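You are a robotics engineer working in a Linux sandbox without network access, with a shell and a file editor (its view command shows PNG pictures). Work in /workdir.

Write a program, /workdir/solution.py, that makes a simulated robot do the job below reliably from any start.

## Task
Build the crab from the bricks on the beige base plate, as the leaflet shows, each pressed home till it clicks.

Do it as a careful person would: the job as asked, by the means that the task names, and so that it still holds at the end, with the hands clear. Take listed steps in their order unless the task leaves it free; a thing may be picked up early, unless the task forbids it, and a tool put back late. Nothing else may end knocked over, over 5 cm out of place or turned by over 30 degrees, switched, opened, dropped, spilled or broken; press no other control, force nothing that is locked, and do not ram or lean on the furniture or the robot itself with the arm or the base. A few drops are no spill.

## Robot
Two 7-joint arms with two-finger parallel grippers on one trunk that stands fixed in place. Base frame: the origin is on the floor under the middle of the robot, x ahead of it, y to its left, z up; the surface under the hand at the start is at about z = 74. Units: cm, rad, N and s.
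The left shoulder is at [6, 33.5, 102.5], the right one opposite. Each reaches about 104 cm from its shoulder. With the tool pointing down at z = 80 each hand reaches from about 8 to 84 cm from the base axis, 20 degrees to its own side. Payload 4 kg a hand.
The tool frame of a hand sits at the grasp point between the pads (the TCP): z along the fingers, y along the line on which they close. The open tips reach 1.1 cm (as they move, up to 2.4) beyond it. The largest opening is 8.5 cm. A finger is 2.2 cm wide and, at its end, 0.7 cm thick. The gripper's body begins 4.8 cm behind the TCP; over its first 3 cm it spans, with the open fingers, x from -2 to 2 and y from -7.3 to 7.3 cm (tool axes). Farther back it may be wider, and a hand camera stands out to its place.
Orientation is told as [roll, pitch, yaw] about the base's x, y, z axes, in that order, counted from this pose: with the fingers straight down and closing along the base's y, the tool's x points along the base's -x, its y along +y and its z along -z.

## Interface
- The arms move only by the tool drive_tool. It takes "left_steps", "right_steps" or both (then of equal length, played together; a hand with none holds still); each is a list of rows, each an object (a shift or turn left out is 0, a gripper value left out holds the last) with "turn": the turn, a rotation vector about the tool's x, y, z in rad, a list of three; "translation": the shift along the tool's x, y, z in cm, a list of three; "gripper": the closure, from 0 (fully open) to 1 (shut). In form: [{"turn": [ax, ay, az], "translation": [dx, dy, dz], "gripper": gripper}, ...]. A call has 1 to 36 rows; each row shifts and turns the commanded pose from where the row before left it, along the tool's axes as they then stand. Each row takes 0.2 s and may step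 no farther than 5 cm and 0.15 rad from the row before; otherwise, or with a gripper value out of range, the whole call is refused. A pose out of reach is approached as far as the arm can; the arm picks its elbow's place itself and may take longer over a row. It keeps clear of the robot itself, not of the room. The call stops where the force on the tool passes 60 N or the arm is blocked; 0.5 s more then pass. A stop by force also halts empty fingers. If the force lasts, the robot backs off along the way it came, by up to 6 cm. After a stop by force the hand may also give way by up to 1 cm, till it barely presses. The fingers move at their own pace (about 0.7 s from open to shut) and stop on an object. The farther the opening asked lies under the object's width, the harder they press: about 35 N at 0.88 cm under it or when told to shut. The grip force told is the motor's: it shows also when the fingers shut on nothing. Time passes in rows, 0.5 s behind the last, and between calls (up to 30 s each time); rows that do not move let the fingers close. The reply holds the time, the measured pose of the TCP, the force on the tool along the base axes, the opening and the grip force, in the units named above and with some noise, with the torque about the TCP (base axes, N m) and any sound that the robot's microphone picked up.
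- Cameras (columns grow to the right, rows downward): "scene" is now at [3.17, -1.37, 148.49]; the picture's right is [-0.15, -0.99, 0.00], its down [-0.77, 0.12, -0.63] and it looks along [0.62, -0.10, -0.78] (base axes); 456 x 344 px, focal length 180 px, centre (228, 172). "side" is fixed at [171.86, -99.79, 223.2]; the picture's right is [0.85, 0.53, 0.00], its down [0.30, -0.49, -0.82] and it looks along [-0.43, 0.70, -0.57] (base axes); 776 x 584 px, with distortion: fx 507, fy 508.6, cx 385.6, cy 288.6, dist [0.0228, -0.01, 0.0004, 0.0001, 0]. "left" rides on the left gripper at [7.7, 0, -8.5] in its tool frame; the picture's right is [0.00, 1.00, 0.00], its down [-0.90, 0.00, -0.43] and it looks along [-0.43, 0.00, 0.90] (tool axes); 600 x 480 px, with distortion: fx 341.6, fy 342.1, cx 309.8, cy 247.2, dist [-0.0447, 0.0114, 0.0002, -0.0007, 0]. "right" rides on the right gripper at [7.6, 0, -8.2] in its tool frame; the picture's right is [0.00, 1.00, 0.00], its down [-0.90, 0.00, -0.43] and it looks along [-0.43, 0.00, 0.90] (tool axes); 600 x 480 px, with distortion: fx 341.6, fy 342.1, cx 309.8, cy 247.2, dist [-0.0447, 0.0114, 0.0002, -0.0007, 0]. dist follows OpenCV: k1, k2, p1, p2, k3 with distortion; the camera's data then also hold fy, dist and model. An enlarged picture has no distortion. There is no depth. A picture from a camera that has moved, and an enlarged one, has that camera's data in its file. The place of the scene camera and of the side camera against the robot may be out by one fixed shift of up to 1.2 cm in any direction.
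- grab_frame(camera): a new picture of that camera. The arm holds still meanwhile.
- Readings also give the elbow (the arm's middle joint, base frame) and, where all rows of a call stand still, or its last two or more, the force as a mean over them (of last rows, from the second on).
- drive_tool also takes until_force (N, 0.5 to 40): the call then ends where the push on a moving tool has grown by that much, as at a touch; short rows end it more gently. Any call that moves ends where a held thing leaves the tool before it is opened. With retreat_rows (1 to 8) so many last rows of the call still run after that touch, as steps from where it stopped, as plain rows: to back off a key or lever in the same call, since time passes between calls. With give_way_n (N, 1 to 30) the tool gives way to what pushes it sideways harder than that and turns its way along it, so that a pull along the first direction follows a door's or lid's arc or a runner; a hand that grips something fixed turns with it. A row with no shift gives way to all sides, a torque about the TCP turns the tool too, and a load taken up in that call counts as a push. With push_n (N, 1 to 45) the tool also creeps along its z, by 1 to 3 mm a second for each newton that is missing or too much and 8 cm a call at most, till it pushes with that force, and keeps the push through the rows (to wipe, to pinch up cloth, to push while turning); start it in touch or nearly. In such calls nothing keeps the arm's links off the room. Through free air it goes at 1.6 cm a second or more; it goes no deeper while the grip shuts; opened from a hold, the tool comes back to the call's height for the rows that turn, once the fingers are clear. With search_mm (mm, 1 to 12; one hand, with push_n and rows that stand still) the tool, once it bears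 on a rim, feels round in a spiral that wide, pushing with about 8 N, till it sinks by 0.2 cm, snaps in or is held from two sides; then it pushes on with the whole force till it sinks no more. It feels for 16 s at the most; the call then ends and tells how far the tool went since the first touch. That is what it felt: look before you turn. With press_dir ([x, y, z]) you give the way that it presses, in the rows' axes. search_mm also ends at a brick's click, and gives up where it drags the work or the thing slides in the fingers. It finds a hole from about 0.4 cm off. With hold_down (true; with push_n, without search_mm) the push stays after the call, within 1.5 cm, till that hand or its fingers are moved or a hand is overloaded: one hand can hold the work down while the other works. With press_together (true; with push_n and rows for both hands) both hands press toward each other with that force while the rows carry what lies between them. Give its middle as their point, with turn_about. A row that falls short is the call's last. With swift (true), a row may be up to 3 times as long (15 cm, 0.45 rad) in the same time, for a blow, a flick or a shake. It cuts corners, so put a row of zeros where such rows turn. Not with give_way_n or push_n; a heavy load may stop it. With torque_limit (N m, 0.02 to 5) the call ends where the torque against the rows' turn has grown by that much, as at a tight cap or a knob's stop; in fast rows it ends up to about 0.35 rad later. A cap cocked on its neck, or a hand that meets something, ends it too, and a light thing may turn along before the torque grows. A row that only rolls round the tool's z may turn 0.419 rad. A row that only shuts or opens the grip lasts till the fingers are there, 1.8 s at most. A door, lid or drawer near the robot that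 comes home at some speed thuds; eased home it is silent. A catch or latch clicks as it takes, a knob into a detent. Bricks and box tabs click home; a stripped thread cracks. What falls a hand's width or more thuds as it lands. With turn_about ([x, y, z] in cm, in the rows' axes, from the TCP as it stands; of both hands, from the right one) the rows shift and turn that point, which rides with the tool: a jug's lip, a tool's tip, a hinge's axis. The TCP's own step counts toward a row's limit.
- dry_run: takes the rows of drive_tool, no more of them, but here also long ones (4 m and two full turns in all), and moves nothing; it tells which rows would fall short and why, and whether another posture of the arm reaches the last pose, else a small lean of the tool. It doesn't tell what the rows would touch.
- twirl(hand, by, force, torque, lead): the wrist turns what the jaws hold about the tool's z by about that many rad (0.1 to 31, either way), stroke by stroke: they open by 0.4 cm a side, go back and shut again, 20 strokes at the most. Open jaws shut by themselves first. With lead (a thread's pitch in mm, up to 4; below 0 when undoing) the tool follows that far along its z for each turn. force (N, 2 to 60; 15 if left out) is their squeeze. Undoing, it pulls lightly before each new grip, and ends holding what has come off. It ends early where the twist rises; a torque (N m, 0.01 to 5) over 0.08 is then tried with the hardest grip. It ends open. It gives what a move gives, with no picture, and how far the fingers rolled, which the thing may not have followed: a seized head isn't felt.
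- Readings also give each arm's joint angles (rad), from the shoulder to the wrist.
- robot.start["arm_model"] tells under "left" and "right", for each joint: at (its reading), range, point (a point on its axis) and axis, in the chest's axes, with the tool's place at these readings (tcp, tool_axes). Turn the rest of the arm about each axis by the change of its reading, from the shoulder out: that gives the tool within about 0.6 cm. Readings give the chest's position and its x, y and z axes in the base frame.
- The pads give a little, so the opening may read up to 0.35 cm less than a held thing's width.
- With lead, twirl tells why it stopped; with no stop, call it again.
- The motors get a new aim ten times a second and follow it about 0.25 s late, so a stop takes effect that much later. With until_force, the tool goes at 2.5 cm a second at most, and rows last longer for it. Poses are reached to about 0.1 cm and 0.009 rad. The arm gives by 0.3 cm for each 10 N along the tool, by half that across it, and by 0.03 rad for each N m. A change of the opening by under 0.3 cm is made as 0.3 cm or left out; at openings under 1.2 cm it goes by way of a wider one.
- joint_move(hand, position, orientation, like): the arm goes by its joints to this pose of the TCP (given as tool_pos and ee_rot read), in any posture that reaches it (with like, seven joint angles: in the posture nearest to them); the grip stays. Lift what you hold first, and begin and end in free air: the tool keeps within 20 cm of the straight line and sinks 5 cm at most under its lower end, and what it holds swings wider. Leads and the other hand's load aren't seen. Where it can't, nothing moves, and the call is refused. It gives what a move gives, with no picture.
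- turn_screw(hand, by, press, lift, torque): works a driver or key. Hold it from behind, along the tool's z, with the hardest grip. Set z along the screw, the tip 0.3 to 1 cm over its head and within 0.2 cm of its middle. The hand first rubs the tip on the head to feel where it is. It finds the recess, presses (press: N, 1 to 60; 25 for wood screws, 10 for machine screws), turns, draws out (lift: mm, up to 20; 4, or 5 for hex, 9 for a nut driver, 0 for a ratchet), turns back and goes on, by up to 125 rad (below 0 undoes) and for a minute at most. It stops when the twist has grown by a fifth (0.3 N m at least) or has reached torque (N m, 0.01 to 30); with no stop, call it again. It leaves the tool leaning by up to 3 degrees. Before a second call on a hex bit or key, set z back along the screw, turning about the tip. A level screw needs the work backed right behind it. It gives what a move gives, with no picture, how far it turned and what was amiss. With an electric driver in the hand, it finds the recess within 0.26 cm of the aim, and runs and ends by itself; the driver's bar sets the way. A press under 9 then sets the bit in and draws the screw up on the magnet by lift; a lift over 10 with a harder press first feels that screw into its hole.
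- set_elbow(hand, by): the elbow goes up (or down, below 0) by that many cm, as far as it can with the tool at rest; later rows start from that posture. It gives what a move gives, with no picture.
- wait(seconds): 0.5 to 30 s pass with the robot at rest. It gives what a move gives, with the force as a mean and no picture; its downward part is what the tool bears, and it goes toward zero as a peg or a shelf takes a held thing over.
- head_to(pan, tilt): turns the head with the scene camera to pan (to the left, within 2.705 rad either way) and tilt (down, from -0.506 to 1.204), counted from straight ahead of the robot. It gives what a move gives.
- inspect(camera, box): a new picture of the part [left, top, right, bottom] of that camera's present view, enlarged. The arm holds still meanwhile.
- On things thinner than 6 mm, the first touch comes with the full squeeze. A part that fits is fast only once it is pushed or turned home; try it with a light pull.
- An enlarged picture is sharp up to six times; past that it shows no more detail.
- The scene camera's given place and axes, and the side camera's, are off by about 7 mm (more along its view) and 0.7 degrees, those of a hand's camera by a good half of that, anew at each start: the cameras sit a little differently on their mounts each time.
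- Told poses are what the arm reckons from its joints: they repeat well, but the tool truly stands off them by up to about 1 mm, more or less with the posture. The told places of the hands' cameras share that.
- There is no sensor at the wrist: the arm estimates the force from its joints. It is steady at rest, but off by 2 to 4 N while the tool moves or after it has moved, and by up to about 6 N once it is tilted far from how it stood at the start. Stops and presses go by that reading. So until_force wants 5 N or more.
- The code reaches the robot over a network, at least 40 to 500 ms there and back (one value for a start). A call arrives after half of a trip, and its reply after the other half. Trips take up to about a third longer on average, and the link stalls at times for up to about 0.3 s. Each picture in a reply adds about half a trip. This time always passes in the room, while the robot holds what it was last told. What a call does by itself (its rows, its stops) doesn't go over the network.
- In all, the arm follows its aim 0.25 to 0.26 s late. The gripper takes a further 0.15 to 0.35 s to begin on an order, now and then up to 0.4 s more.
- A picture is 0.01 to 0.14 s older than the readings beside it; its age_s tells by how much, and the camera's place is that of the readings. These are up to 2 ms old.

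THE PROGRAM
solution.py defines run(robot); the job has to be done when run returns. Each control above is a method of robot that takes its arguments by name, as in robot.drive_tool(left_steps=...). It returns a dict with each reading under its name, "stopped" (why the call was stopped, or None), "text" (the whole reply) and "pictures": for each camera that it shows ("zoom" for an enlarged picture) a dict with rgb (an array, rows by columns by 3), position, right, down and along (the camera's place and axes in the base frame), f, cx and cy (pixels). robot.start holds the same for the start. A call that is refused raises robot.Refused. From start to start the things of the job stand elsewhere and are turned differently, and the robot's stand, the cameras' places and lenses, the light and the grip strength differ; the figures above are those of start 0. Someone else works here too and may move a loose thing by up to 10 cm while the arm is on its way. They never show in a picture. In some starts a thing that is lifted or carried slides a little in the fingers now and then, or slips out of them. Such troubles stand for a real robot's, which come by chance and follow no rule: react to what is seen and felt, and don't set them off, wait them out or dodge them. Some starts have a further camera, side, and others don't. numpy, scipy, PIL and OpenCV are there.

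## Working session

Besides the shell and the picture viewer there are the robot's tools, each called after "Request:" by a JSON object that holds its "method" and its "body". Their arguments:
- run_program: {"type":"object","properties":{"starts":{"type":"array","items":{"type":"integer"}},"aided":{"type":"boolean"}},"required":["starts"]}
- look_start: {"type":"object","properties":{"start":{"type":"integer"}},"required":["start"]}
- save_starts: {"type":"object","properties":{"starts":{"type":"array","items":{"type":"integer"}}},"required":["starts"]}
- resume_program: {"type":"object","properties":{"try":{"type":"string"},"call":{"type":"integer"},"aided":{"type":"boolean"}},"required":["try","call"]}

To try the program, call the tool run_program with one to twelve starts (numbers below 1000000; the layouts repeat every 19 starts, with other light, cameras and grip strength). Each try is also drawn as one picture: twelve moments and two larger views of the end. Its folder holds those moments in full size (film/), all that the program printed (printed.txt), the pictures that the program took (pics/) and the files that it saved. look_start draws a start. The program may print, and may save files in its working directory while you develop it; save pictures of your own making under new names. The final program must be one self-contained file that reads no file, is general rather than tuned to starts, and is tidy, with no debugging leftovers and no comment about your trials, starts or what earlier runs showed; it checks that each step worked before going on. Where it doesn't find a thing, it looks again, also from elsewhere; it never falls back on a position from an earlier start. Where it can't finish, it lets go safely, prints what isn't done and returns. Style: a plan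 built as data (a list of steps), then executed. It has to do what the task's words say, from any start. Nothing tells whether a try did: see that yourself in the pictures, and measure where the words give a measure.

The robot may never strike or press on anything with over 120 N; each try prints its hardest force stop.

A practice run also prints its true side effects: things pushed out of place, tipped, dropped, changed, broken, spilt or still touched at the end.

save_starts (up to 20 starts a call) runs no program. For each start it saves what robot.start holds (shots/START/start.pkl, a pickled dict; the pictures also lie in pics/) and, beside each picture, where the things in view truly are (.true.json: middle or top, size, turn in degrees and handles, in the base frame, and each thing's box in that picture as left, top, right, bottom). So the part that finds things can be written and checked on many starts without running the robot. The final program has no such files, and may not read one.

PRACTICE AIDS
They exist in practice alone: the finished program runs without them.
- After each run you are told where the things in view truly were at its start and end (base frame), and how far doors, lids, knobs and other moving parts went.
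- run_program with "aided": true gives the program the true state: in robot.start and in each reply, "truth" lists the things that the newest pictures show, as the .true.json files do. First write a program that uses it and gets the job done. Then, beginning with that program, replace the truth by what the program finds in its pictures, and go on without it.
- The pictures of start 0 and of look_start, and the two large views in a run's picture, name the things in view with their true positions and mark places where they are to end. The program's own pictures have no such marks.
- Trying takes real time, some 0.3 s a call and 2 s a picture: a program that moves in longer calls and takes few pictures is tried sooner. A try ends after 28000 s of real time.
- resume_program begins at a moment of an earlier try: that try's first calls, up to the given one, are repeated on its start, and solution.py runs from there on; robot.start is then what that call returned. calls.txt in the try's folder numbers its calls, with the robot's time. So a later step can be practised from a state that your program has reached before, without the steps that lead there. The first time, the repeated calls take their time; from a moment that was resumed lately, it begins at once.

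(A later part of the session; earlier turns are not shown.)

```bash
cd /workdir; cat src/2_vision.py
```

```text
# ------------------------------------------------------------------ seeing

# How well each pixel label (in the order OTHER ... UNSEEN) suits a thing of a given colour.
SUITS = {RED: (0.3, -1.5, 1, 0, -0.5, 0, -0.3, 0),
         ORANGE: (0.3, -1.5, 0, 1, 0.7, 0, -0.5, 0),
         BEIGE: (0.3, -1.5, 0, 0.3, 1, 0.6, 0, 0),
         WHITE: (0.5, -1, 0, -0.3, 0.3, 1, -0.3, 0),
         BLACK: (0.5, -0.3, -0.5, -0.5, -0.5, -0.2, 1, 0)}
# The least outline, support and suitability at which a brick of a given colour counts as seen.
SEEN_AT = {RED: (0.47, 0.47, 0.3), ORANGE: (0.47, 0.47, 0.3), WHITE: (0.47, 0.43, 0.3), BLACK: (0.57, 0.5, 0.12)}
TABLE_HEIGHT = 74.0   # about; each hand feels for it
AREA_LOW, AREA_SIZE = np.array([35.0, -75.0]), np.array([80.0, 140.0])
Thing = namedtuple('Thing', 'kind pose')


def label(smooth):
    """Sorts the pixels by colour, with the turquoise table top as the measure of light."""
    hue, sat, val = cv2.split(cv2.cvtColor(smooth, cv2.COLOR_RGB2HSV))
    hue = (hue + 60) % 360 - 60
    teal = (abs(hue - 180) < 35) & (sat > 0.15) & (val > 60)
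    table_sat, table_val = (np.median(sat[teal]), np.median(val[teal])) if teal.sum() > 500 else (0.35, 170)
    labels = np.full(hue.shape, OTHER, np.uint8)
    labels[(sat < 0.25) & (val > 0.55 * table_val)] = WHITE
    labels[(abs(hue - 180) < 32) & (sat > 0.55 * table_sat)] = TABLE
    labels[(hue > 38) & (hue < 100) & (sat > 0.15)] = BEIGE
    labels[(hue > 12) & (hue <= 38) & (sat > 0.25)] = ORANGE
    labels[(hue <= 12) & (sat > 0.2)] = RED
    labels[(val < 0.33 * table_val) & ((sat * val < 0.1 * table_val) | (labels == TABLE))] = BLACK
    return labels


def filled(points, shape):
    """A mask of the convex hull of these (column, row) points."""
    mask = np.zeros(shape, np.uint8)
    hull = cv2.convexHull(np.clip(points, -1e4, 1e4).astype(np.float32))
    cv2.fillConvexPoly(mask, np.rint(hull * 16).astype(np.int32), 1, shift=4)
    return mask > 0


def grown(mask, by):
    return cv2.dilate(mask.astype(np.uint8), np.ones((2 * by + 1, 2 * by + 1))) > 0


def opened(mask, size):
    return cv2.morphologyEx(mask.astype(np.uint8), cv2.MORPH_OPEN, np.ones((size, size))) > 0


def distances_to(mask):
    return np.minimum(cv2.distanceTransform((~mask).astype(np.uint8), cv2.DIST_L2, 5), 1000)


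class View:
    """A picture without distortion from a hand camera."""

    def __init__(self, picture, mount, correction, hand_hulls):
        axes = np.array([picture['right'], picture['down'], picture['along']]).T
        self.told = pose(picture['position'], Rotation.from_matrix(axes).as_matrix())
        self.correct(correction)
        self.tool = self.told @ np.linalg.inv(mount)
        self.f, self.centre = picture['f'], np.array([picture['cx'], picture['cy']])
        self.smooth = cv2.GaussianBlur(picture['rgb'].astype(np.float32), (0, 0), 0.8)
        self.labels = label(self.smooth)
        self.covered = np.any([self.mask(apply(self.tool, hull)) for hull in hand_hulls], axis=0)
        self.labels[self.covered] = UNSEEN

    def correct(self, correction):
        self.camera = self.told @ correction
        self.eye, self.calibrated = self.camera[:3, 3], (correction != np.eye(4)).any()

    def project(self, points, camera=None):
        camera = self.camera if camera is None else camera
        local = (np.asarray(points) - camera[:3, 3]) @ camera[:3, :3]
        depth = np.maximum(local[..., 2], 0.1)
        return local[..., :2] / depth[..., None] * self.f + self.centre, depth

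    def mask(self, points):
        return filled(self.project(points)[0], self.smooth.shape[:2])

    def silhouette(self, thing):
        return self.mask(apply(thing.pose, thing.kind.shape.outer))

    def shows(self, points):
        """Which of these points lie in the picture and clear of the hand."""
        uv, _ = self.project(points)
        inside = (uv > 3).all(axis=1) & (uv < np.array(self.covered.shape[::-1]) - 4).all(axis=1)
        inside[inside] = ~self.covered[uv[inside, 1].astype(int), uv[inside, 0].astype(int)]
        return inside


class Chart:
    """A view's labels laid out on a level plane."""

    def __init__(self, view, z, low, size, cell, labels=None):
        self.view, self.z, self.low, self.cell = view, z, np.array(low), cell
        rows, columns = np.mgrid[:int(size[1] / cell), :int(size[0] / cell)]
        uv, _ = view.project(np.dstack([low[0] + columns * cell, low[1] + rows * cell, np.full(rows.shape, z)]))
        self.labels = cv2.remap(view.labels if labels is None else labels, np.clip(uv, -9, 9999).astype(np.float32),
                                None, cv2.INTER_NEAREST, borderValue=UNSEEN)

    def cells(self, thing):
        """Where the lines of sight through a thing's corners meet the chart."""
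        points, eye = apply(thing.pose, thing.kind.shape.outer), self.view.eye
        spots = eye[:2] + (points[:, :2] - eye[:2]) * ((eye[2] - self.z) / (eye[2] - points[:, 2]))[:, None]
        return (spots - self.low) / self.cell

    def placings(self, parts, guesses):
        """Slides each guessed pose to where the parts' colours suit best; the best come first."""
        scores = {kind.colour: np.array(SUITS[kind.colour], np.float32)[self.labels] for kind, _ in parts}
        found = []
        for T in guesses:
            outlines = [self.cells(thing) for thing in placed(parts, T)]
            corner = np.floor(np.vstack(outlines).min(axis=0))
            stamp = np.zeros(np.ceil(np.vstack(outlines).max(axis=0) - corner)[::-1].astype(int) + 1, np.uint8)
            for (kind, _), outline in zip(parts, outlines):
                stamp[filled(outline - corner, stamp.shape)] = kind.colour
            if np.all(np.less_equal(stamp.shape, self.labels.shape)):
                total = sum(cv2.matchTemplate(score, (stamp == colour).astype(np.float32), cv2.TM_CCORR)
                            for colour, score in scores.items())
                _, value, _, at = cv2.minMaxLoc(total)
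                found.append((value, shifted(T, np.r_[(at - corner) * self.cell, 0])))
        return [T for _, T in sorted(found, key=lambda item: -item[0])]


def alone(kind):
    return [Thing(kind, np.eye(4))]


def placed(parts, T):
    return [Thing(kind, T @ place) for kind, place in parts]


def hidden(eye, points, thing):
    """Which points the thing's body hides from the eye."""
    inverse, planes = np.linalg.inv(thing.pose), thing.kind.shape.planes
    start = apply(inverse, eye)
    height = planes[:, :3] @ start + planes[:, 3] + 0.02
    rate = (apply(inverse, points) - start) @ planes[:, :3].T
    crossing = -height / np.where(rate == 0, 1e-9, rate)
    enter = np.where(rate < 0, crossing, 0).max(axis=1)
    leave = np.where(rate >= 0, crossing, 1).min(axis=1)
    return enter < np.minimum(leave, 1)


class Edges:
    """The edges that a view should show of parts at the pose T, and the picture's gradients across them."""

    def __init__(self, view, parts, T, blockers, reach):
        things, samples = placed(parts, T), []
        for kind, W in things:
            shape = kind.shape
            sight = apply(np.linalg.inv(W), view.eye) - shape.points
            front1, front2 = (sight * shape.face1).sum(axis=1) > 0, (sight * shape.face2).sum(axis=1) > 0
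            sharp = (shape.face1 * shape.face2).sum(axis=1) < 0.95
            keep = np.flatnonzero((front1 != front2) | (front1 & front2 & sharp))
            # Of a black body only the contour is sure to show.
            body = (keep < shape.body_samples) & ((front1 != front2)[keep] | (kind.colour != BLACK))
            samples.append((apply(W, shape.points[keep]), shape.tangents[keep] @ W[:3, :3].T, body))
        points, tangents, body = (np.concatenate(column) for column in zip(*samples))
        keep = view.shows(points)
        for thing in [*things, *blockers]:
            keep[keep] = ~hidden(view.eye, points[keep], thing)
        self.points, self.body, self.count = points[keep], body[keep], keep.sum()
        if self.count < 20:
            return
        self.uv, depth = view.project(self.points)
        along = view.project(self.points + 0.01 * tangents[keep])[0] - self.uv
        normals = along[:, ::-1] * (1, -1) / np.maximum(np.linalg.norm(along, axis=1), 1e-9)[:, None]
        self.scale = view.f / depth
        slant = (normals * (self.uv - view.centre)).sum(axis=1) / view.f
        push = (np.c_[normals, -slant] * self.scale[:, None]) @ view.camera[:3, :3].T
        self.jacobian = np.c_[push, np.cross(self.points - T[:3, 3], push)]
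        self.half = int(2 * (reach * self.scale.max() + 3))
        offsets = np.arange(-self.half - 1, self.half + 2) / 2
        grid = (self.uv[:, None] + offsets[:, None] * normals[:, None]).astype(np.float32)
        profile = cv2.remap(view.smooth, grid, None, cv2.INTER_CUBIC, borderMode=cv2.BORDER_REPLICATE)
        self.gradient = np.linalg.norm(profile[:, 2:] - profile[:, :-2], axis=2)

    def best_of(self, steps):
        """The pose step that lays the most samples on strong edges; outline and studs count alike."""
        strength = (self.gradient / (self.gradient + 12)).astype(np.float32)
        strength = cv2.GaussianBlur(strength, (0, 1), max(0.1 * np.median(self.scale), 1))
        rows = np.r_[np.flatnonzero(self.body)[::1 + self.body.sum() // 400],
                     np.flatnonzero(~self.body)[::1 + 2 * (self.count // 1500)]]
        weights = np.where(self.body[rows], 1 / max(self.body[rows].sum(), 50), 1 / max((~self.body[rows]).sum(), 50))
        merits = []
        for chunk in np.array_split(steps, 1 + len(steps) // 1000):
            columns = np.rint(2 * chunk @ self.jacobian[rows].T).astype(int) + self.half
            merits.append(strength[rows, np.clip(columns, 0, 2 * self.half)] @ weights)
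        return steps[np.concatenate(merits).argmax()]

    def match(self, width):
        """For each sample: how many pixels off the nearest strong edge lies, and a weight from 0 to 1."""
        g = self.gradient
        offsets = np.arange(-self.half + 1, self.half) / 2
        peak = (g[:, 1:-1] >= g[:, :-2]) & (g[:, 1:-1] > g[:, 2:])
        spread = np.maximum(width * self.scale, 0.8)[:, None]
        merit = peak * g[:, 1:-1] / (g[:, 1:-1] + 8) * np.exp(-0.5 * (offsets / spread) ** 2)
        rows, best = np.arange(self.count), merit.argmax(axis=1)
        a, b, c = g[rows, best], g[rows, best + 1], g[rows, best + 2]
        return offsets[best] + 0.25 * np.clip((c - a) / np.maximum(2 * b - a - c, 1e-6), -1, 1), merit[rows, best]


# The mean weight of the body's edges, that of all edges, and the sum of all weights above what grain gives.
Fit = namedtuple('Fit', 'pose outline support evidence')
SLIDE_AND_SPIN = np.eye(6)[[0, 1, 5]]


def fit(views, parts, T, leeway, reach=0.0, twist=0.0, blockers=(), ways=SLIDE_AND_SPIN):
    """Lays the parts' edges on those of the views, starting from T.

    It first tries shifts up to reach along the first two ways and turns up to twist about the third.
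    leeway tells how far T may be off along and about its own axes.
    """
    start, axes = T, np.kron(np.eye(2), T[:3, :3])
    stiffness = axes @ np.diag(np.maximum(leeway, 1e-4) ** -2.0) @ axes.T
    if reach:
        sweep = twist * max(kind.shape.radius for kind, _ in parts)
        edges = Edges(views[0], parts, T, blockers, 1.5 * reach + sweep)
        if edges.count >= 20:
            shifts = np.linspace(-reach, reach, 2 * int(reach / 0.06) + 1)
            turns = np.linspace(-twist, twist, 2 * int(sweep / 0.08) + 1) if sweep > 0.08 else [0]
            T = nudged(T, edges.best_of(np.stack(np.meshgrid(shifts, shifts, turns), axis=-1).reshape(-1, 3) @ ways))
    for width in (0.1, 0.07, 0.05, 0.04, 0.04, 0.04):
        sets = [Edges(view, parts, T, blockers, 2.5 * width) for view in views]
        sets = [(edges.jacobian, edges.body, *edges.match(width)) for edges in sets if edges.count >= 20]
        if not sets:
            return Fit(T, 0.0, 0.0, 0.0)
        jacobian, body, offset, weight = (np.concatenate(column) for column in zip(*sets))
        weighted = jacobian.T * weight / 4
        pull = weighted @ offset - stiffness @ step_between(start, T)
        T = nudged(T, np.linalg.solve(weighted @ jacobian + stiffness, pull))
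    return Fit(T, weight[body].sum() / max(body.sum(), 20), weight.mean(), (weight - 0.4).sum())


def level(sideways, height, tilt, yaw):
    """The leeway of a thing that stands level."""
    return sideways, sideways, height, tilt, tilt, yaw


def suitability(view, things):
    """How well the colours within the things' silhouettes suit them (1 at best), and the share unseen."""
    expected = np.zeros(view.labels.shape, np.uint8)
    for thing in things:
        expected[view.silhouette(thing)] = thing.kind.colour
    seen = (expected > 0) & (view.labels != UNSEEN)
    score = sum(np.array(SUITS[colour])[view.labels[seen & (expected == colour)]].sum() for colour in SUITS)
    corners = np.vstack([apply(thing.pose, thing.kind.shape.outer) for thing in things])
    return score / max(seen.sum(), 1), 1 - view.shows(corners).mean()


def find_work(view, parts, z, near=None, blockers=(), twist=0.6):
    """The pose of the plate with what is built on it, sought about the pose near; None if it is not in view."""
    labels = view.labels.copy()
    for thing in blockers:
        labels[grown(view.silhouette(thing), 3)] = UNSEEN
    if near is None:
        chart = Chart(view, z + PLATE_H, AREA_LOW, AREA_SIZE, 0.3, labels)
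        near, yaws = flat(*view.tool[:2, 3], z, 0), np.arange(-np.pi, 0, 0.04)
    else:
        chart = Chart(view, z + PLATE_H, near[:2, 3] - 27, (54, 54), 0.25, labels)
        yaws = yaw_of(near) + np.arange(-twist, twist + 0.01, 0.04)
    guesses = chart.placings(parts, [flat(*near[:2, 3], z, yaw) for yaw in yaws])
    if not guesses:
        return None
    guess = chart.placings(parts, [guesses[0] @ flat(0, 0, 0, yaw) for yaw in np.linspace(-0.04, 0.04, 5)])[0]
    if suitability(view, placed(parts, guess))[0] < 0.3:
        return None
    # A camera that sits nearer or farther than told shows the plate at another size.
    results, sight = [], view.eye - guess[:3, 3]
    for lift in (0,) if view.calibrated else (0, -0.5, 0.5, -1, 1, -1.5, 1.5):
        result = Fit(shifted(guess, lift * sight / sight[2]), 0, 0, 0)
        for reach in (0.6, 0.2):
            result = fit([view], parts, result.pose, level(1, 0.3, 0.01, 0.05), reach, reach / 20, blockers)
        results.append(result)
        if result.support > 0.65:
            break
    T, outline, _, evidence = max(results, key=lambda result: result.evidence)
    return T if outline > 0.45 and evidence > 30 and suitability(view, placed(parts, T))[0] > 0.4 else None


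def find_bricks(view, z, known=()):
    """The upright bricks that lie on the table in full view, leaving out the known things."""
    labels = view.labels.copy()
    for thing in known:
        labels[grown(view.silhouette(thing), 2) & (labels != UNSEEN)] = OTHER
    cell, found = 0.125, []
    whole = Chart(view, z + 1, AREA_LOW, AREA_SIZE, cell, labels)
    for colour in (RED, ORANGE, WHITE, BLACK):
        count, index, stats, _ = cv2.connectedComponentsWithStats(opened(whole.labels == colour, 3).astype(np.uint8))
        for i in range(1, count):
            x, y, w, h, area = stats[i]
            if (0.6 if colour == BLACK else 3) < area * cell ** 2 < 200:
                x0, y0 = max(x - 30, 0), max(y - 30, 0)
                blob = index[y0:y + h + 30, x0:x + w + 30] == i
                low, size = AREA_LOW + cell * np.array([x0, y0]), cell * np.array(blob.shape[::-1])
                chart = Chart(view, z + 1, low, size, cell, labels)
                for brick in explain_blob(chart, blob, colour, z):
                    if all(apart(brick.pose, other.pose) > 1.4 for other in found):
                        found.append(brick)
    return found


def explain_blob(chart, blob, colour, z):
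    """Takes bricks off a patch of colour, the best supported first, till none is left."""
    view, bricks = chart.view, []
    around = grown(blob, 4)
    if (chart.labels[around & ~blob] == TABLE).mean() < 0.2:
        return bricks
    chart.labels[~grown(blob, 8) & (chart.labels == colour)] = TABLE
    while blob.sum() * chart.cell ** 2 > (0.6 if colour == BLACK else 6 if bricks else 3):
        middle = chart.low + np.argwhere(blob).mean(axis=0)[::-1] * chart.cell
        trials = []
        for kind in (k for k in KINDS if k.colour == colour):
            spins = kind is not BLACK_ROUND
            yaws = np.linspace(0, kind.period, max(1, int(kind.period * kind.shape.radius / 0.45)), endpoint=False)
            tried = []
            for T in chart.placings(alone(kind), [flat(*middle, z, yaw) for yaw in yaws]):
                if len(tried) < 4 and all(abs(wrap(yaw_of(T) - yaw, kind.period)) > 0.9 for yaw in tried):
                    tried.append(yaw_of(T))
                    result = fit([view], alone(kind), T, level(1, 0.1, 0.005, 0.3 * spins), 0.4, 0.15 * spins, bricks)
                    trials.append((result, Thing(kind, result.pose)))
        if not trials:
            break
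        result, brick = max(trials, key=lambda trial: trial[0].evidence)
        suits, unseen = suitability(view, [brick])
        if unseen > 0.05 or np.less((result.outline, result.support, suits), SEEN_AT[colour]).any():
            break
        bricks.append(brick)
        taken = filled(chart.cells(brick), blob.shape)
        chart.labels[taken] = UNSEEN
        rest = opened(blob & ~grown(taken, 2), 5)
        if rest.sum() >= blob.sum():
            break
        blob = rest
    return bricks


def heights(things, low, cell, count, z):
    """A square map of the height at which something laid on the things would rest."""
    ys, xs = np.mgrid[:count, :count] * cell
    ground = np.full(xs.shape, z, np.float32)
    for kind, T in things:
        local = apply(np.linalg.inv(T), np.dstack([xs + low[0], ys + low[1], np.full(xs.shape, T[2, 3])]))
        roofs = kind.shape.planes[kind.shape.planes[:, 2] > 0.1]
        top = (-(local[..., :2] @ roofs[:, :2].T + roofs[:, 3]) / roofs[:, 2]).min(axis=2)
        top += STUD_H * (top > kind.shape.size[2] - STUD_H - 0.01)
        under = (abs(local[..., :2]) < kind.shape.size[:2] - 0.2).all(axis=2)
        ground = np.where(under, np.maximum(ground, T[2, 3] + top), ground)
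    return ground


def unexplained(view, colour, known):
    """A score for each pixel: above 0 where it has the colour, though no known or large thing accounts for it."""
    score, unknown = np.array(SUITS[colour], np.float32)[view.labels], view.labels != TABLE
    for thing in known:
        inside = grown(view.silhouette(thing), 1)
        suits = np.array(SUITS[thing.kind.colour], np.float32)[view.labels]
        score[inside & (suits >= score)] = -0.5 if thing.kind is PLATE else 0 if thing.kind.colour == colour else -0.3
        unknown &= ~inside
    radius = 3.2 * view.f / (view.eye[2] - TABLE_HEIGHT)
    large = distances_to(distances_to(~unknown) > radius) < radius + 3
    return np.where(large & (score > -0.3), np.float32(-0.3), score)


class StraySearch:
    """Trial poses of a brick, each let down on the known things, climb toward the best match with some views."""

    CELL, COUNT = 0.15, 240

    def __init__(self, views, kind, near, known, z):
        self.views, self.shape, self.near, self.random = views, kind.shape, near[:2], np.random.default_rng(0)
        self.low = self.near - self.CELL * self.COUNT / 2
        self.ground = heights(known, self.low, self.CELL, self.COUNT, z)
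        body = self.shape.body_samples
        self.rim = np.r_[:body:max(1, body // 90), body:len(self.shape.points):8]
        self.skin, self.normals, self.areas = self.shape.skin(self.random, 90)
        self.pictures = [self.layers(view, kind, known) for view in views]

    @staticmethod
    def layers(view, kind, known):
        """For each pixel: how well its colour suits the brick, and the strength and heading of its edge."""
        gx, gy = (cv2.Sobel(view.smooth, cv2.CV_32F, *order) / 8 for order in ((1, 0), (0, 1)))
        tensor = np.dstack([(gx * gx).sum(axis=2), (gx * gy).sum(axis=2), (gy * gy).sum(axis=2)])
        tensor /= (tensor[..., 0] + tensor[..., 2] + 60)[..., None]
        layers = np.dstack([unexplained(view, kind.colour, known), tensor * ~view.covered[..., None]])
        return np.pad(cv2.GaussianBlur(layers, (0, 0), 1.2), ((1, 1), (1, 1), (0, 0)))

    def judge(self, xy, rotations):
        """The middles of the trial bricks once let down, and their merits."""
        def turned(vectors):
            return vectors.astype(np.float32) @ rotations.transpose(0, 2, 1).astype(np.float32)

        def read(view, picture, points):
            uv = np.clip(np.rint(view.project(points)[0]).astype(int) + 1, 0, np.array(picture.shape[1::-1]) - 1)
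            return picture[uv[..., 1], uv[..., 0]]

        shape, rim, middle = self.shape, self.rim, self.shape.size * UP / 2
        edge, faces = turned(shape.points[rim] - middle), turned(self.normals)
        cells = np.clip(np.rint((edge[..., :2] + (xy - self.low)[:, None]) / self.CELL).astype(int), 0, self.COUNT - 1)
        centres = np.c_[xy, (self.ground[cells[..., 1], cells[..., 0]] - edge[..., 2]).max(axis=1)]
        edge, surface = edge + centres[:, None], turned(self.skin - middle) + centres[:, None]
        merit = 0
        for view, picture in zip(self.views, self.pictures):
            sight = (view.eye - centres) / np.linalg.norm(view.eye - centres, axis=1)[:, None]
            facing = np.maximum(faces @ sight[..., None], 0)[..., 0]
            merit += (facing * read(view, picture, surface)[..., 0]) @ self.areas
            local = (sight[:, None] @ rotations)[:, 0]
            front1, front2 = local @ shape.face1[rim].T > 0, local @ shape.face2[rim].T > 0
            shown = front1 | (front2 & (rim < shape.body_samples))
            along = view.project(edge + 0.01 * turned(shape.tangents[rim]))[0] - view.project(edge)[0]
            tx, ty = np.moveaxis(along / (np.linalg.norm(along, axis=2)[..., None] + 1e-9), 2, 0)
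            _, gxx, gxy, gyy = np.moveaxis(read(view, picture, edge), 2, 0)
            across = ty * ty * gxx - 2 * tx * ty * gxy + tx * tx * gyy
            merit += (shown * (across - 0.15)).mean(axis=1) * self.areas.sum() * 0.6
        return centres, merit

    def judge_all(self, xy, turns):
        results = [self.judge(xy[i:i + 1500], turns[i:i + 1500].as_matrix()) for i in range(0, len(xy), 1500)]
        return (np.concatenate(column) for column in zip(*results))

    def best_poses(self, trials=24000, brood=6000):
        """Poses about the brick's middle, the best first."""
        random = self.random
        on_faces = [Rotation.align_vectors([-UP], [plane[:3]])[0] for plane in self.shape.planes]
        lying = Rotation.concatenate(on_faces + [Rotation.identity()] * 3)
        leans = Rotation.from_rotvec(random.normal(0, 0.4, (trials, 3)) * (random.random((trials, 1)) < 0.4))
        headings = Rotation.from_rotvec(random.uniform(-np.pi, np.pi, (trials, 1)) * UP)
        turns = leans * headings * lying[random.integers(len(lying), size=trials)]
        centres, merit = self.judge_all(self.near + random.normal(0, 4, (trials, 2)), turns)
        for spread, keep in zip(np.geomspace(0.7, 0.08, 14), np.geomspace(600, 60, 14).astype(int)):
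            parents = np.repeat(np.argsort(-merit)[:keep], brood // keep)
            jolts = random.normal(0, spread, (len(parents), 5)) * (random.random((len(parents), 5)) < 0.6)
            jolts[::brood // keep] = 0
            turns = Rotation.from_rotvec(jolts[:, 2:] / (self.shape.radius + 0.5)) * turns[parents]
            centres, merit = self.judge_all(centres[parents, :2] + jolts[:, :2], turns)
            winners = merit.reshape(keep, -1).argmax(axis=1) + np.arange(keep) * (brood // keep)
            centres, merit, turns = centres[winners], merit[winners], turns[winners]
        return [pose(centres[i], turns[i].as_matrix()) for i in np.argsort(-merit)]


def find_stray(views, kind, near, known, z):
    """A brick that rests in any attitude near a place; None if nothing there looks like it."""
    starts = []
    for T in StraySearch(views, kind, near, known, z).best_poses():
        if len(starts) < 6 and all(np.linalg.norm(step_between(T, other)) > 0.5 for other in starts):
            starts.append(T)
    flips = [pose(rotation=turn(vector)) @ pose(-kind.shape.size * UP / 2) for vector in (0 * UP, *np.pi * np.eye(3))]
    leeway = (0.5, 0.5, 0.5, 0.15, 0.15, 0.15 * (kind is not BLACK_ROUND))
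    result = max((fit(views, alone(kind), T @ flip, leeway, blockers=known) for T in starts for flip in flips),
                 key=lambda result: result.evidence)
    return Thing(kind, result.pose) if is_real(views, kind, result, known) else None


def is_real(views, kind, result, known):
    """A stray brick shows its colour where none is expected or, amid bricks of that colour, very clear edges."""
    covers = [view.silhouette(Thing(kind, result.pose)) & ~view.covered for view in views]
    scores = np.concatenate([unexplained(view, kind.colour, known)[cover] for view, cover in zip(views, covers)])
    odd = scores.sum() / max(len(scores), 1)
    return result.outline > 0.48 and (odd > 0.25 or odd > -0.05 and result.support > 0.55)
```

```bash
cd /workdir; cat src/4_scene.py src/5_grips.py; cat dev/shim.py dev/S dev/R dev/views.py
```

```text
# ------------------------------------------------------------------ what is where

MAP_CELL = 0.5


def gap(points, thing):
    """The least distance from the points to the box about a thing; below 0 inside it."""
    half = thing.kind.shape.size * (1, 1, 0.5)
    outside = abs(apply(np.linalg.inv(thing.pose), points) - half[2] * UP) - half
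    return (np.linalg.norm(np.maximum(outside, 0), axis=1) + np.minimum(outside.max(axis=1), 0)).min()


def footprint(thing, margin=0.0):
    """Points all over the ground that a thing covers."""
    xs, ys = (np.linspace(-h, h, int(2 * h) + 2) for h in thing.kind.shape.size[:2] + margin)
    return apply(thing.pose, [(x, y, 0) for x in xs for y in ys])


def map_cells(points):
    return (np.asarray(points)[..., :2] - AREA_LOW) / MAP_CELL


def map_spots(mask):
    return AREA_LOW + MAP_CELL * np.argwhere(mask)[:, ::-1]


def look_up(grid, points):
    cells = np.clip(np.rint(map_cells(points)).astype(int), 0, np.array(grid.shape[::-1]) - 1)
    return grid[cells[..., 1], cells[..., 0]]


def room_about(mask):
    return np.minimum(distances_to(mask) * MAP_CELL, 20)


def is_gone(view, brick):
    """Whether a view shows most of a brick's place, and bare table there."""
    suits, unseen = suitability(view, [brick])
    return suits < -0.2 and unseen < 0.6


class Scene:
    """What the cameras have shown so far: the work, the loose bricks and the bare table."""

    def __init__(self):
        self.work, self.built, self.bricks = None, [], []
        self.work_lost = False                                                   # it may have turned by any angle
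        self.searched = []                                                       # places where a stray was not
        self.table = np.zeros((AREA_SIZE[::-1] / MAP_CELL).astype(int), bool)    # seen bare, or under a known thing
        self.top = self.table.copy()                                             # all within the table's edges
        self.to_low = self.to_tall = room_about(self.table)

    def parts(self):
        return alone(PLATE) + [Thing(step.kind, seat_of(step)) for step in self.built]

    def work_things(self):
        return [] if self.work is None else placed(self.parts(), self.work)

    def things(self):
        return self.work_things() + self.bricks

    def bricks_of(self, kind):
        return [brick for brick in self.bricks if brick.kind is kind]

    def forget(self, place, but=()):
        self.bricks = [brick for brick in self.bricks if apart(brick.pose, place) > 1 or any(brick is b for b in but)]

    def update(self, view, z, held=()):
        """Takes in a view; returns the things that it showed."""
        seen, twist = [], np.pi if self.work_lost and self.built else 0.6 + self.work_lost
        work = find_work(view, self.parts(), z, self.work, held, twist)
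        if work is not None and view.shows(apply(work, PLATE.shape.studs)).mean() > (0.7 if self.work_lost else 0.4):
            self.work, self.work_lost = work, False
            seen.append(Thing(PLATE, work))
        self.chart_table(view, z, self.work_things() if seen else [])
        found = [brick for brick in find_bricks(view, z, [*self.work_things(), *held])
                 if look_up(self.top, brick.pose[:3, 3])]
        kept = [brick for brick in self.bricks
                if all(gap(footprint(brick) + UP, new) > 0 for new in found) and not is_gone(view, brick)]
        self.bricks = kept + found
        self.chart_table(view, z, found)
        return seen + found

    def chart_table(self, view, z, things):
        """Whatever amid the table top is neither table nor a known thing counts as an obstacle."""
        chart = Chart(view, z, AREA_LOW, AREA_SIZE, MAP_CELL)
        self.table |= opened(chart.labels == TABLE, 3)
        for thing in things:
            self.table |= grown(filled(chart.cells(thing), self.table.shape), 1)
        _, index, stats, _ = cv2.connectedComponentsWithStats(self.table.astype(np.uint8))
        if len(stats) > 1:
            self.top = filled(np.argwhere(index == 1 + stats[1:, cv2.CC_STAT_AREA].argmax())[:, ::-1], index.shape)
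            obstacles = self.top & ~self.table
            self.to_low, self.to_tall = room_about(opened(obstacles, 5)), room_about(opened(obstacles, 15))

    def clearance(self, points, z, but=None):
        """How near these points of a hand come to anything on the table."""
        gaps = [gap(points, thing) for thing in self.things()
                if thing is not but and np.linalg.norm(thing.pose[:2, 3] - points[0, :2]) < 30]
        low_points = points[points[:, 2] < z + 3]
        return min(*gaps, look_up(self.to_tall, points).min(), look_up(self.to_low, low_points).min(initial=9))

    def free_room(self, things):
        """For each map cell: how far it lies from these things, obstacles and the table's edge."""
        taken = ~cv2.morphologyEx(self.table.astype(np.uint8), cv2.MORPH_CLOSE, np.ones((5, 5))).astype(bool)
        for thing in things:
            taken |= filled(map_cells(footprint(thing)), taken.shape)
        return room_about(taken)

    def odd_place(self, views, colour, z):
        """Where the views show most of a colour that no known thing accounts for; None if there is no such place."""
        marks = [(unexplained(view, colour, self.things()) > 0.9).astype(np.uint8) for view in views]
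        votes = sum(Chart(view, z + 1, AREA_LOW, AREA_SIZE, MAP_CELL, mark).labels == 1
                    for view, mark in zip(views, marks))
        votes = cv2.blur((votes * self.table).astype(np.float32), (5, 5))
        spots = [spot for spot in map_spots(votes > 0.15)
                 if all(np.linalg.norm(spot - old[:2]) > 4 for old in self.searched)]
        return np.r_[spots[look_up(votes, spots).argmax()], z] if spots else None

    def top_along(self, A, B, margin):
        """The height of the tallest thing that a hand passes within a margin between two poses."""
        path = np.linspace(A[:3, 3], B[:3, 3], 30)
        return max((thing.pose[2, 3] + thing.kind.shape.size[2] for thing in self.things()
                    if gap(np.c_[path[:, :2], np.full(30, thing.pose[2, 3])], thing) < margin), default=-np.inf)


def calibrate(views, sightings, z):
    """The camera's true pose on its mount, such that all views agree on where the things stand.

    sightings holds, for each view, the things that it showed.
    """
    things, marks = [], []
    for view, seen in zip(views, sightings):
        for thing in seen:
            shape, others = thing.kind.shape, [other for other in seen if other is not thing]
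            T = fit([view], alone(thing.kind), thing.pose, level(1, 0.5, 0.02, 0.1), blockers=others).pose
            same = [i for i, other in enumerate(things) if other.kind is thing.kind and apart(other.pose, T) < 2.5]
            index = same[0] if same else len(things)
            if index == len(things):
                things.append(Thing(thing.kind, T))
            twist = yaw_of(things[index].pose) - yaw_of(T)
            T = T @ flat(0, 0, 0, twist if thing.kind is BLACK_ROUND else twist - wrap(twist, thing.kind.period))
            points = np.vstack([shape.outer[::1 + len(shape.outer) // 8], shape.studs[::3]])
            points = points[view.shows(apply(T, points))]
            marks.append((view, index, points, view.project(apply(T, points))[0]))
    counts = np.bincount([index for _, index, _, _ in marks], minlength=1)
    if sum(len(points) for _, index, points, _ in marks if counts[index] > 1) < 60:
        return None

    def misfit(x):
        correction, places = nudged(np.eye(4), x[:6]), x[6:].reshape(-1, 3)
        poses = [flat(px, py, z, yaw) for px, py, yaw in places]
        errors = [view.project(apply(poses[index], points), view.told @ correction)[0] - uv
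                  for view, index, points, uv in marks]
        return np.r_[np.concatenate(errors).ravel(), x[:3] / 0.5, x[3:6] / 0.007]

    guess = np.concatenate([np.zeros(6)] + [np.r_[T[:2, 3], yaw_of(T)] for _, T in things])
    return nudged(np.eye(4), least_squares(misfit, guess, loss='soft_l1', x_scale='jac').x[:6])
# ------------------------------------------------------------------ gripping

TIP_HEIGHT = 0.7      # of the fingertips over the underside of a gripped brick
FINGER_PLAY = 1.3     # by which the open fingers are wider than what they are to grip
GRIP_WIDTH = MAX_WIDTH - FINGER_PLAY   # the most that is gripped
STUD_SPAN = PITCH + 2 * STUD_R         # across two rows of studs
LOOK_BACK = 9.0       # how far a hand stands off a brick to look at it
LEANS = (-0.62, 1.2)  # how far a hand can lean over the table; above 0 its camera is on the upper side

# tool: the hand's pose; brick: the brick's pose that goes with it; width: of what is gripped.
Grip = namedtuple('Grip', 'tool brick width')


def hand_points(width):
    """Points (tool axes) on the parts of a hand that may meet something beside a brick."""
    tip, half = tip_length(width), width / 2
    corners = np.array([(0, 0), (0.75, 0), (1.4, -1.2), (1.9, -3.5), (4.0, -4.0)]) + (half, tip)
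    outline = np.vstack([np.linspace(a, b, 4) for a, b in zip(corners, corners[1:])])
    fingers = [(x, side * y, z) for x in (-1.1, 0, 1.1) for side in (1, -1) for y, z in outline]
    camera = [(x, y, -6.5) for x in (5, 8, 11) for y in (-2.5, 0, 2.5)]
    body = [(x, y, z) for z, r in ((-4.8, 2), (-8, 4), (-12, 4.6), (-16, 4.6)) for x in (-r, r) for y in (-3, 0, 3)]
    return np.array(fingers + camera + body)


def hold_pose(kind, spin, slide=0.0):
    """The tool's pose in a brick's axes, and the width that it grips."""
    width = 2 * kind.shape.size[int(abs(np.cos(spin)) > 0.5)]
    return upright(kind.hold + slide, 0, TIP_HEIGHT + tip_length(width), spin), width


def stud_hold_pose(spin):
    """The same for a grip on the studs."""
    return upright(0, 0, BRICK_H + tip_length(STUD_SPAN) - 0.08, spin), STUD_SPAN


def press_places(kind):
    """Where the shut fingertips press a brick (its axes): over its middle first, then toward either end."""
    x, y, top = kind.shape.size
    if kind is RED_LONG_SLOPE:
        return list(np.array([(1.1, 0, BRICK_H - 0.33), (1.8, 0, BRICK_H - 0.61), (-1.4, 0, top)]))
    middle = np.array([kind.shape.studs[:, 0].mean() / 2, 0, top])
    along = np.array([x - PITCH, 0, 0] if x > y else [0, y - PITCH, 0]).clip(0)
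    return [middle, middle + along, middle - along]


def likenesses(brick):
    """The poses at which a brick looks just as it lies."""
    return [brick.pose @ flat(0, 0, 0, yaw) for yaw in np.arange(0, 2 * np.pi - 0.01, brick.kind.period)]


def nearest_likeness(brick, T):
    """That pose of the brick whose heading is nearest to T's."""
    if brick.kind is BLACK_ROUND:
        return brick.pose @ flat(0, 0, 0, yaw_of(T) - yaw_of(brick.pose))
    return min(likenesses(brick), key=lambda like: abs(wrap(yaw_of(like) - yaw_of(T))))


def lies_on(brick, seat):
    """Whether a brick is in its seat or rests on the studs right over it."""
    offset = step_between(shifted(seat, STUD_H / 2 * UP), nearest_likeness(brick, seat))
    return (abs(offset) < (0.4, 0.4, STUD_H, 0.08, 0.08, 0.1)).all()


def backed(tool, by):
    return tool @ pose((0, 0, -by))


def leaned(hand, grip):
    """The grip with the fingers leant outward as far as the arm needs to reach it; None if it cannot."""
    tip = tip_length(grip.width)
    point, axis = apply(grip.tool, (0, 0, tip)), np.cross(hand.outward(grip.tool[:3, 3]), UP)
    for lean in np.arange(0, 0.7, 0.02):
        rotation = turn(lean * axis) @ grip.tool[:3, :3]
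        dip = ((grip.width + FINGER_PLAY) / 2 + 0.75) * abs(rotation[2, 1]) + 1.1 * abs(rotation[2, 0])
        tool = backed(pose(point + max(0, hand.table + dip + 0.1 - point[2]) * UP, rotation), tip)
        if min(hand.slack(tool), hand.slack(backed(tool, LOOK_BACK))) > 0:
            return grip._replace(tool=tool) if hand.reaches(tool) else None
    return None


def resting(held):
    """The best way to set a held brick down: what is then left to do, and the tool's pose over the spot.

    The brick goes upright if the hand can lean far enough for it to fall that way; otherwise it is
    stood on a side, from where one or two more grips right it.
    """
    shape, options = held.kind.shape, []
    # Each way to lie: the brick's axis that points up, the work left, and how far it may fall into place.
    ways = [(UP, 0, 0.8 * np.arctan(shape.size[:2] @ abs(held.pose[1, 1::-1]))), (-UP, 6, 0.8)]
    ways += [(sign * np.eye(3)[axis], 2 + 2 * (2 * shape.size[1 - axis] > GRIP_WIDTH) + 0.1 * shape.size[axis], 0.1)
             for axis, sign in ((0, 1), (0, -1), (1, 1), (1, -1)) if not (held.kind.hold and (axis, sign) == (0, -1))]
    for up, work, may_fall in ways:
        x, y, z = held.pose[:3, :3] @ up
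        fall = np.clip(np.arctan2(x, -z), *LEANS) - np.arctan2(x, -z)
        rotation = Rotation.align_vectors([UP], [up])[0].as_matrix() @ held.pose[:3, :3].T @ turn((0, fall, 0))
        options.append((work + abs(fall) + 7 * (abs(fall) > may_fall) + 20 * (abs(y) > 0.7), pose(rotation=rotation)))
    work, tool = min(options, key=lambda option: option[0])
    middle, points = apply(tool @ held.pose, shape.size * UP / 2), apply(tool @ held.pose, shape.outer)
    return work, shifted(tool, -np.r_[middle[:2], points[:, 2].min()])


def righting_grips(brick):
    """Grips on a brick in any attitude, with costs: low if they hold well and then leave the brick upright."""
    kind, shape, T = brick.kind, brick.kind.shape, brick.pose
    if kind is BLACK_ROUND:
        T = T @ flat(0, 0, 0, np.arctan2(-T[2, 0], T[2, 1]))
    if not kind.hold and kind is not BLACK_ROUND and tilt_of(T) < 0.3:
        for hold, width in map(stud_hold_pose, (0, np.pi)):
            yield 0.6, Grip(T @ hold, T, width)
    skin, normals, areas = shape.skin(np.random.default_rng(0), 800)
    for axis, sign, lean in itertools.product(range(3), (1, -1), (LEANS[0], -0.4, 0, 0.3)):
        y, width = sign * T[:3, axis], shape.size[axis] * (2 if axis < 2 else 1)
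        if abs(y[2]) > 0.65 or width > GRIP_WIDTH:
            continue
        x = np.cross(UP, y) / np.linalg.norm(y[:2])
        centred = pose(apply(T, shape.size * UP / 2), np.c_[x, y, np.cross(x, y)] @ turn((0, lean, 0)))
        for aside, depth in itertools.product((-2.4, -1.2, -0.6, 0, 0.6, 1.2, 2.4), (-1.0, -0.4, 0.2, 0.8)):
            tool = centred @ pose((aside, 0, depth - tip_length(width)))
            held = Thing(kind, np.linalg.inv(tool) @ T)
            points = apply(held.pose, skin)
            under_pad = (abs(points[:, 0]) < 1.0) & (points[:, 2] < tip_length(width) - 0.1)
            hold = min(areas[under_pad & (side * normals[:, axis] > 0.85)].sum() for side in (1, -1))
            if hold > 0.6:
                work, rest = resting(held)
                if apply(rest, hand_points(width + FINGER_PLAY))[:, 2].min() > 0.2:
                    awkward = 0.5 * abs(lean) + abs(y[2]) + 0.3 * (1 + rest[2, 2]) + 0.15 * abs(aside) + (axis == 2)
                    yield work + awkward - 0.5 * min(hold, 2.5), Grip(tool, T, width)

# ---- development shim
import pickle, time, traceback, functools, copyreg, os
T0=time.time()
def log(*a):
    with open('log.txt','a') as f: print(*a,file=f)
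def fmt(T): return '(%.2f %.2f %.2f y%.1f t%.1f)'%(*T[:3,3],np.degrees(yaw_of(T)),np.degrees(np.arccos(min(1,abs(T[2,2])))))
def show(a):
    if isinstance(a,Hand): return a.name
    if isinstance(a,Thing): return a.kind.name+fmt(a.pose)
    if isinstance(a,Step): return 'step%d[%d]'%(a.number,PLAN.index(a))
    if isinstance(a,Grip): return 'grip'+fmt(a.tool)+'w%.2f'%a.width
    if isinstance(a,Kind): return a.name
    if isinstance(a,np.ndarray) and a.shape==(4,4): return fmt(a)
    if isinstance(a,np.ndarray): return str(a.round(3))
    if isinstance(a,(tuple,list)): return '['+','.join(show(x) for x in a[:4])+']' if len(a)<9 else '[%d]'%len(a)
    if isinstance(a,float): return '%.2f'%a
    if isinstance(a,View): return 'view#%s'%getattr(a,'call','')
    return str(a)[:40]
class Spy:
    def __init__(s,r): s._r=r; s.n=0; s.start=r.start; s.Refused=r.Refused; s.truth=None
    def __getattr__(s,k):
        def call(**a):
            r=getattr(s._r,k)(**a); s.n+=1
            if r.get('truth'): s.truth=r['truth']
            if k=='drive_tool':
                n='left' if 'left_steps' in a else 'right'
                ex=[l[:100] for l in r['text'].split('\n') if not l.startswith(('left_','right_','chest','head','clock','stopped in row','left j','right j'))]+([r['stopped'][:18]] if 'left the' in (r['stopped'] or '') else [])
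                log('    .%d %.0f'%(s.n,r['clock']),n[0],len(a[n+'_steps']),r[n+'_tool_pos'],r[n+'_ee_rot'],'F',r[n+'_wrist_force'],'w',r[n+'_width'],r[n+'_gripper_force'],(r['stopped'] or '').split('hand): ')[-1][:28],*ex)
            return r
        return call
def traced(cls,*names):
    for name in names:
        def wrap_(f,name=name):
            @functools.wraps(f)
            def g(self,*a,**k):
                log('>',name,*map(show,a),*[q+'='+show(v) for q,v in k.items()],'#%d %.0fs'%(SPY.n,time.time()-T0))
                r=f(self,*a,**k)
                if r is not None: log('<',name,show(r))
                return r
            return g
        if hasattr(cls,name): setattr(cls,name,wrap_(getattr(cls,name)))
traced(Job,'survey','tune','look_at_work','drag_plate','pick','shift_grip_to_studs','put_down','set_aside','take','lower_to_seat','find_studs','press','recover','stand_back','righting_grip','search_for','shows_built','touch_down','grip_in_place')
_fit=fit; VERB=[False]
def fit(view,parts,T,*a,**k):
    r=_fit(view,parts,T,*a,**k)
    if VERB[0]: log('  fit',parts[0].kind.name,fmt(r.pose),'d',step_between(T,r.pose).round(3),'o%.2f e%.0f'%(r.outline,r.evidence))
    return r
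def verbose(cls,*names):
    for name in names:
        def wrap_(f):
            def g(self,*a,**k):
                VERB[0]=True
                try: return f(self,*a,**k)
                finally: VERB[0]=False
            return g
        if hasattr(cls,name): setattr(cls,name,wrap_(getattr(cls,name)))
verbose(Job,'sight','stand_back')
_look=Hand.look
def look_(self):
    v=_look(self); v.call=SPY.n
    with open('views.txt','a') as f: print(repr((SPY.n,self.name,self.width,float(self.table),self.mount.round(5).tolist(),self.correction.round(5).tolist(),len(JOB.scene.built),None if JOB.scene.work is None else JOB.scene.work.round(5).tolist(),None if JOB.held is None else (JOB.held[0].name,JOB.held[1].round(5).tolist()))),file=f)
    return v
Hand.look=look_
_update=Scene.update
def update_(self,view,*a,**k):
    r=_update(self,view,*a,**k); log('  saw #%d'%view.call,len(r),'of',len(self.bricks),'plate '+fmt(self.work) if any(t.kind is PLATE for t in r) else ''); return r
Scene.update=update_
_cal=calibrate
def calibrate(*a):
    r=_cal(*a); log('  calibration',None if r is None else step_between(np.eye(4),r).round(4),'table',a[2]); return r
ALLK={k.name:k for k in KINDS+[PLATE,HAND_OVER]}
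def pack(o):
    if isinstance(o,Thing): return ('T',o.kind.name,o.pose)
    if isinstance(o,Step): return ('S',PLAN.index(o))
    if isinstance(o,list): return [pack(x) for x in o]
    return o
def unpack(o):
    if isinstance(o,tuple) and o and o[0]=='T': return Thing(ALLK[o[1]],o[2])
    if isinstance(o,tuple) and o and o[0]=='S': return PLAN[o[1]]
    if isinstance(o,list): return [unpack(x) for x in o]
    return o
def save_state(job):
    st=dict(hands=[{k:v for k,v in h.__dict__.items() if k!='robot'} for h in job.hands],scene={k:pack(v) for k,v in job.scene.__dict__.items()},
            job={k:pack(v) for k,v in job.__dict__.items() if k not in('hands','scene','builder','holder') and not callable(v)},holder=job.holder and job.hands.index(job.holder),builder=job.hands.index(job.builder))
    import gzip; pickle.dump(st,gzip.open('state_%d.pkl'%SPY.n,'wb')); log('== state',SPY.n,'built',len(job.scene.built))
_rec=Job.recover
def rec_(self,*a):
    save_state(self); return _rec(self,*a)
Job.recover=rec_
_fs=find_stray
def find_stray(*a):
    r=_fs(*a); log('  stray',show(r),r and r.pose[2,:3].round(2)); return r
_lay=Job.lay_out
def lay_(self,*a):
    save_state(self); return _lay(self,*a)
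Job.lay_out=lay_
_init=Job.__init__
def init_(self,robot):
    global JOB
    JOB=self
    if not RESUME:
        _init(self,robot)
        if HOOK: self.carry_out=lambda plan: HOOK(self)
        return
    import gzip,base64,io
    st=pickle.load(gzip.open(io.BytesIO(base64.b64decode(RESUME))))
    self.hands=[]
    for d in st['hands']:
        h=Hand.__new__(Hand); h.__dict__.update(d); h.robot=robot; self.hands.append(h)
    self.scene=Scene(); self.scene.__dict__.update({k:unpack(v) for k,v in st['scene'].items()})
    if 'top' not in st['scene']: self.scene.top=self.scene.table.copy()
    self.__dict__.update({k:unpack(v) for k,v in st['job'].items()}); self.builder=self.hands[st['builder']]
    self.holder=None if st.get('holder') is None else self.hands[st['holder']]; self.__dict__.setdefault('strays',[]); self.__dict__.setdefault('setbacks',0); self.__dict__.setdefault('random',np.random.default_rng(0))
    self.get_ready=lambda:None
    self.carry_out=lambda plan: HOOK(self) if HOOK else [self.persist(self.build,st) for st in plan[len(self.scene.built):STOP]]
Job.__init__=init_
_run=run; RESUME=None; HOOK=None; STOP=None; N0=0
_print=print
def print(*a,**k):
    _print(*a,**k)
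    if 'file' not in k: log('!!',*a)
def run(robot):
    global SPY
    SPY=Spy(robot); SPY.n=N0
    try: _run(SPY)
    except Exception: log(traceback.format_exc())
    log('end #%d %.0fs real, cpu %.0f'%(SPY.n,time.time()-T0,time.process_time()))
#!/bin/bash
# short log: S [from_call] [to_call] [run]
R=${3:-$(ls -d /workdir/runs/* | tail -1)}
python - "$R" "${1:-0}" "${2:-99999}" <<'P'
import sys,re
n=0
for l in open(sys.argv[1]+'/log.txt'):
    m=re.match(r'    \.(\d+)',l) or re.search(r'#(\d+)',l)
    if m: n=int(m.group(1))
    if int(sys.argv[2])<=n<=int(sys.argv[3]) and not l.startswith(('> look_closely','< look_at','> sight','> check_seat')):
        l=l.replace(' brick','').replace('the force on the tool change','touch').replace(', ',' ').replace('    .','.').replace('[ ','[')
        l=re.sub(r'(?<![\d])0\.(\d)',r'.\1',re.sub(r' +',' ',l))
        print(l.rstrip()[:170])
P
#!/usr/bin/env python
# per-brick summary of runs:  R [-v] runs/...
import sys,re,ast
verbose='-v' in sys.argv
for run in [a for a in sys.argv[1:] if a!='-v']:
    L=open(run+'/log.txt').read().split('\n')
    built=0; rows={}; last=''
    fmax=0
    for l in L:
        m=re.match(r'== state (\d+) built (\d+)',l)
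        if m: built=int(m.group(2)); rows.setdefault(built,dict(at=m.group(1),click=0,press=0,off='',F=0,ev=[],rings=0))
        r=rows.get(built) or rows.setdefault(-1,dict(at=0,click=0,press=0,off='',F=0,ev=[],rings=0))
        m=re.match(r'    \.(\d+) (\d+) \w (\d+).*F (\[.*?\]) w ([\d.]+) ([\d.]+)',l)
        if m:
            F=ast.literal_eval(m.group(4)); r['F']=max(r['F'],F[2]); fmax=max(fmax,sum(f*f for f in F)**.5); t=m.group(2); n=m.group(1)
            if 'click' in l: r['click']+=1; r['at_click']=F[2]
            if 'thud' in l: r['ev'].append('thud#'+n)
            if 'held thing' in l: r['ev'].append('left#'+n)
            if last=='find_studs' and int(m.group(3))>15: r['rings']+=1
            if float(m.group(5))>1.2 and float(m.group(6))>15: grip=m.group(6)
        if l.startswith('> '): last=l.split()[1]
        if l.startswith('> press'): r['press']+=1
        if l.startswith('< stand_back'): r['off']=re.sub(r' +',' ',l[13:])
        if l.startswith('!!'): r['ev'].append('#%s '%n+l[3:].replace('trying again, as ','').replace(' brick',''))
        if l.startswith(('Traceback','  File')) or 'Error' in l: r['ev'].append(l)
    print(run,'t',t,'grip',grip,'Fmax %.0f'%fmax,[l for l in L if l.startswith('end')])
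    print('  clicks',''.join(str(r['click']) for b,r in sorted(rows.items()) if b>=0),'presses',''.join(str(r['press']) for b,r in sorted(rows.items()) if b>=0),'rings',''.join(str(min(9,r['rings'])) for b,r in sorted(rows.items()) if b>=0))
    for b,r in sorted(rows.items()):
        if verbose: print('  ',b,'#%s'%r['at'],'F',r['F'],r['off'],*r['ev'])
        elif r['ev']: print('  ',b,'; '.join(r['ev'])[:600])
import sys,json,glob; sys.path.insert(0,'/workdir/dev')
from draw import *; from sheet import sheet
ALLK={k.name:k for k in KINDS}
def load(run):
    out={}
    lines=open(run+'/views.txt').readlines()
    files=sorted(glob.glob(run+'/pics/*_zoom.json'),key=lambda f:int(f.split('/')[-1].split('_')[0]))[-len(lines):]
    assert len(files)==len(lines),(len(files),len(lines))
    for line,file in zip(lines,files):
        n,name,width,table,mount,corr,built,work,held=eval(line,{"np":np})
        out[n]=dict(n=n,name=name,width=width,table=table,mount=np.array(mount),corr=np.array(corr),built=built,work=None if work is None else np.array(work),held=held and Thing(ALLK[held[0]],np.array(held[1])),file=file)
    return out
def view_of(d):
    f=d['file']
    p=json.load(open(f)); p['rgb']=cv2.imread(f[:-4]+'png')[...,::-1]
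    v=View(p,d['mount'],d['corr'],hand_hulls(d['width'],0.12 if np.any(d['corr']!=np.eye(4)) else 0.6)); v.rgb=p['rgb']
    return v
def parts_of(d): return alone(PLATE)+[Thing(s.kind,seat_of(s)) for s in PLAN[:d['built']]]
if __name__=='__main__':
    import os; os.system('rm -f /workdir/dev/a.png')
    D=load(sys.argv[1]); ims=[]
    for n in map(int,sys.argv[2:]):
        d=D[n]; v=view_of(d); th=[]
        if d['work'] is not None: th+=placed(parts_of(d),d['work'])
        if d['held']: th.append(Thing(d['held'].kind,v.tool@d['held'].pose))
        ims.append(overlay(v,th,1) if len(sys.argv)>6 else cv2.resize(overlay(v,th,2),None,fx=.75,fy=.75,interpolation=cv2.INTER_AREA))
    sheet(ims,2 if len(ims)<5 else 3,'/workdir/dev/a.png')
```

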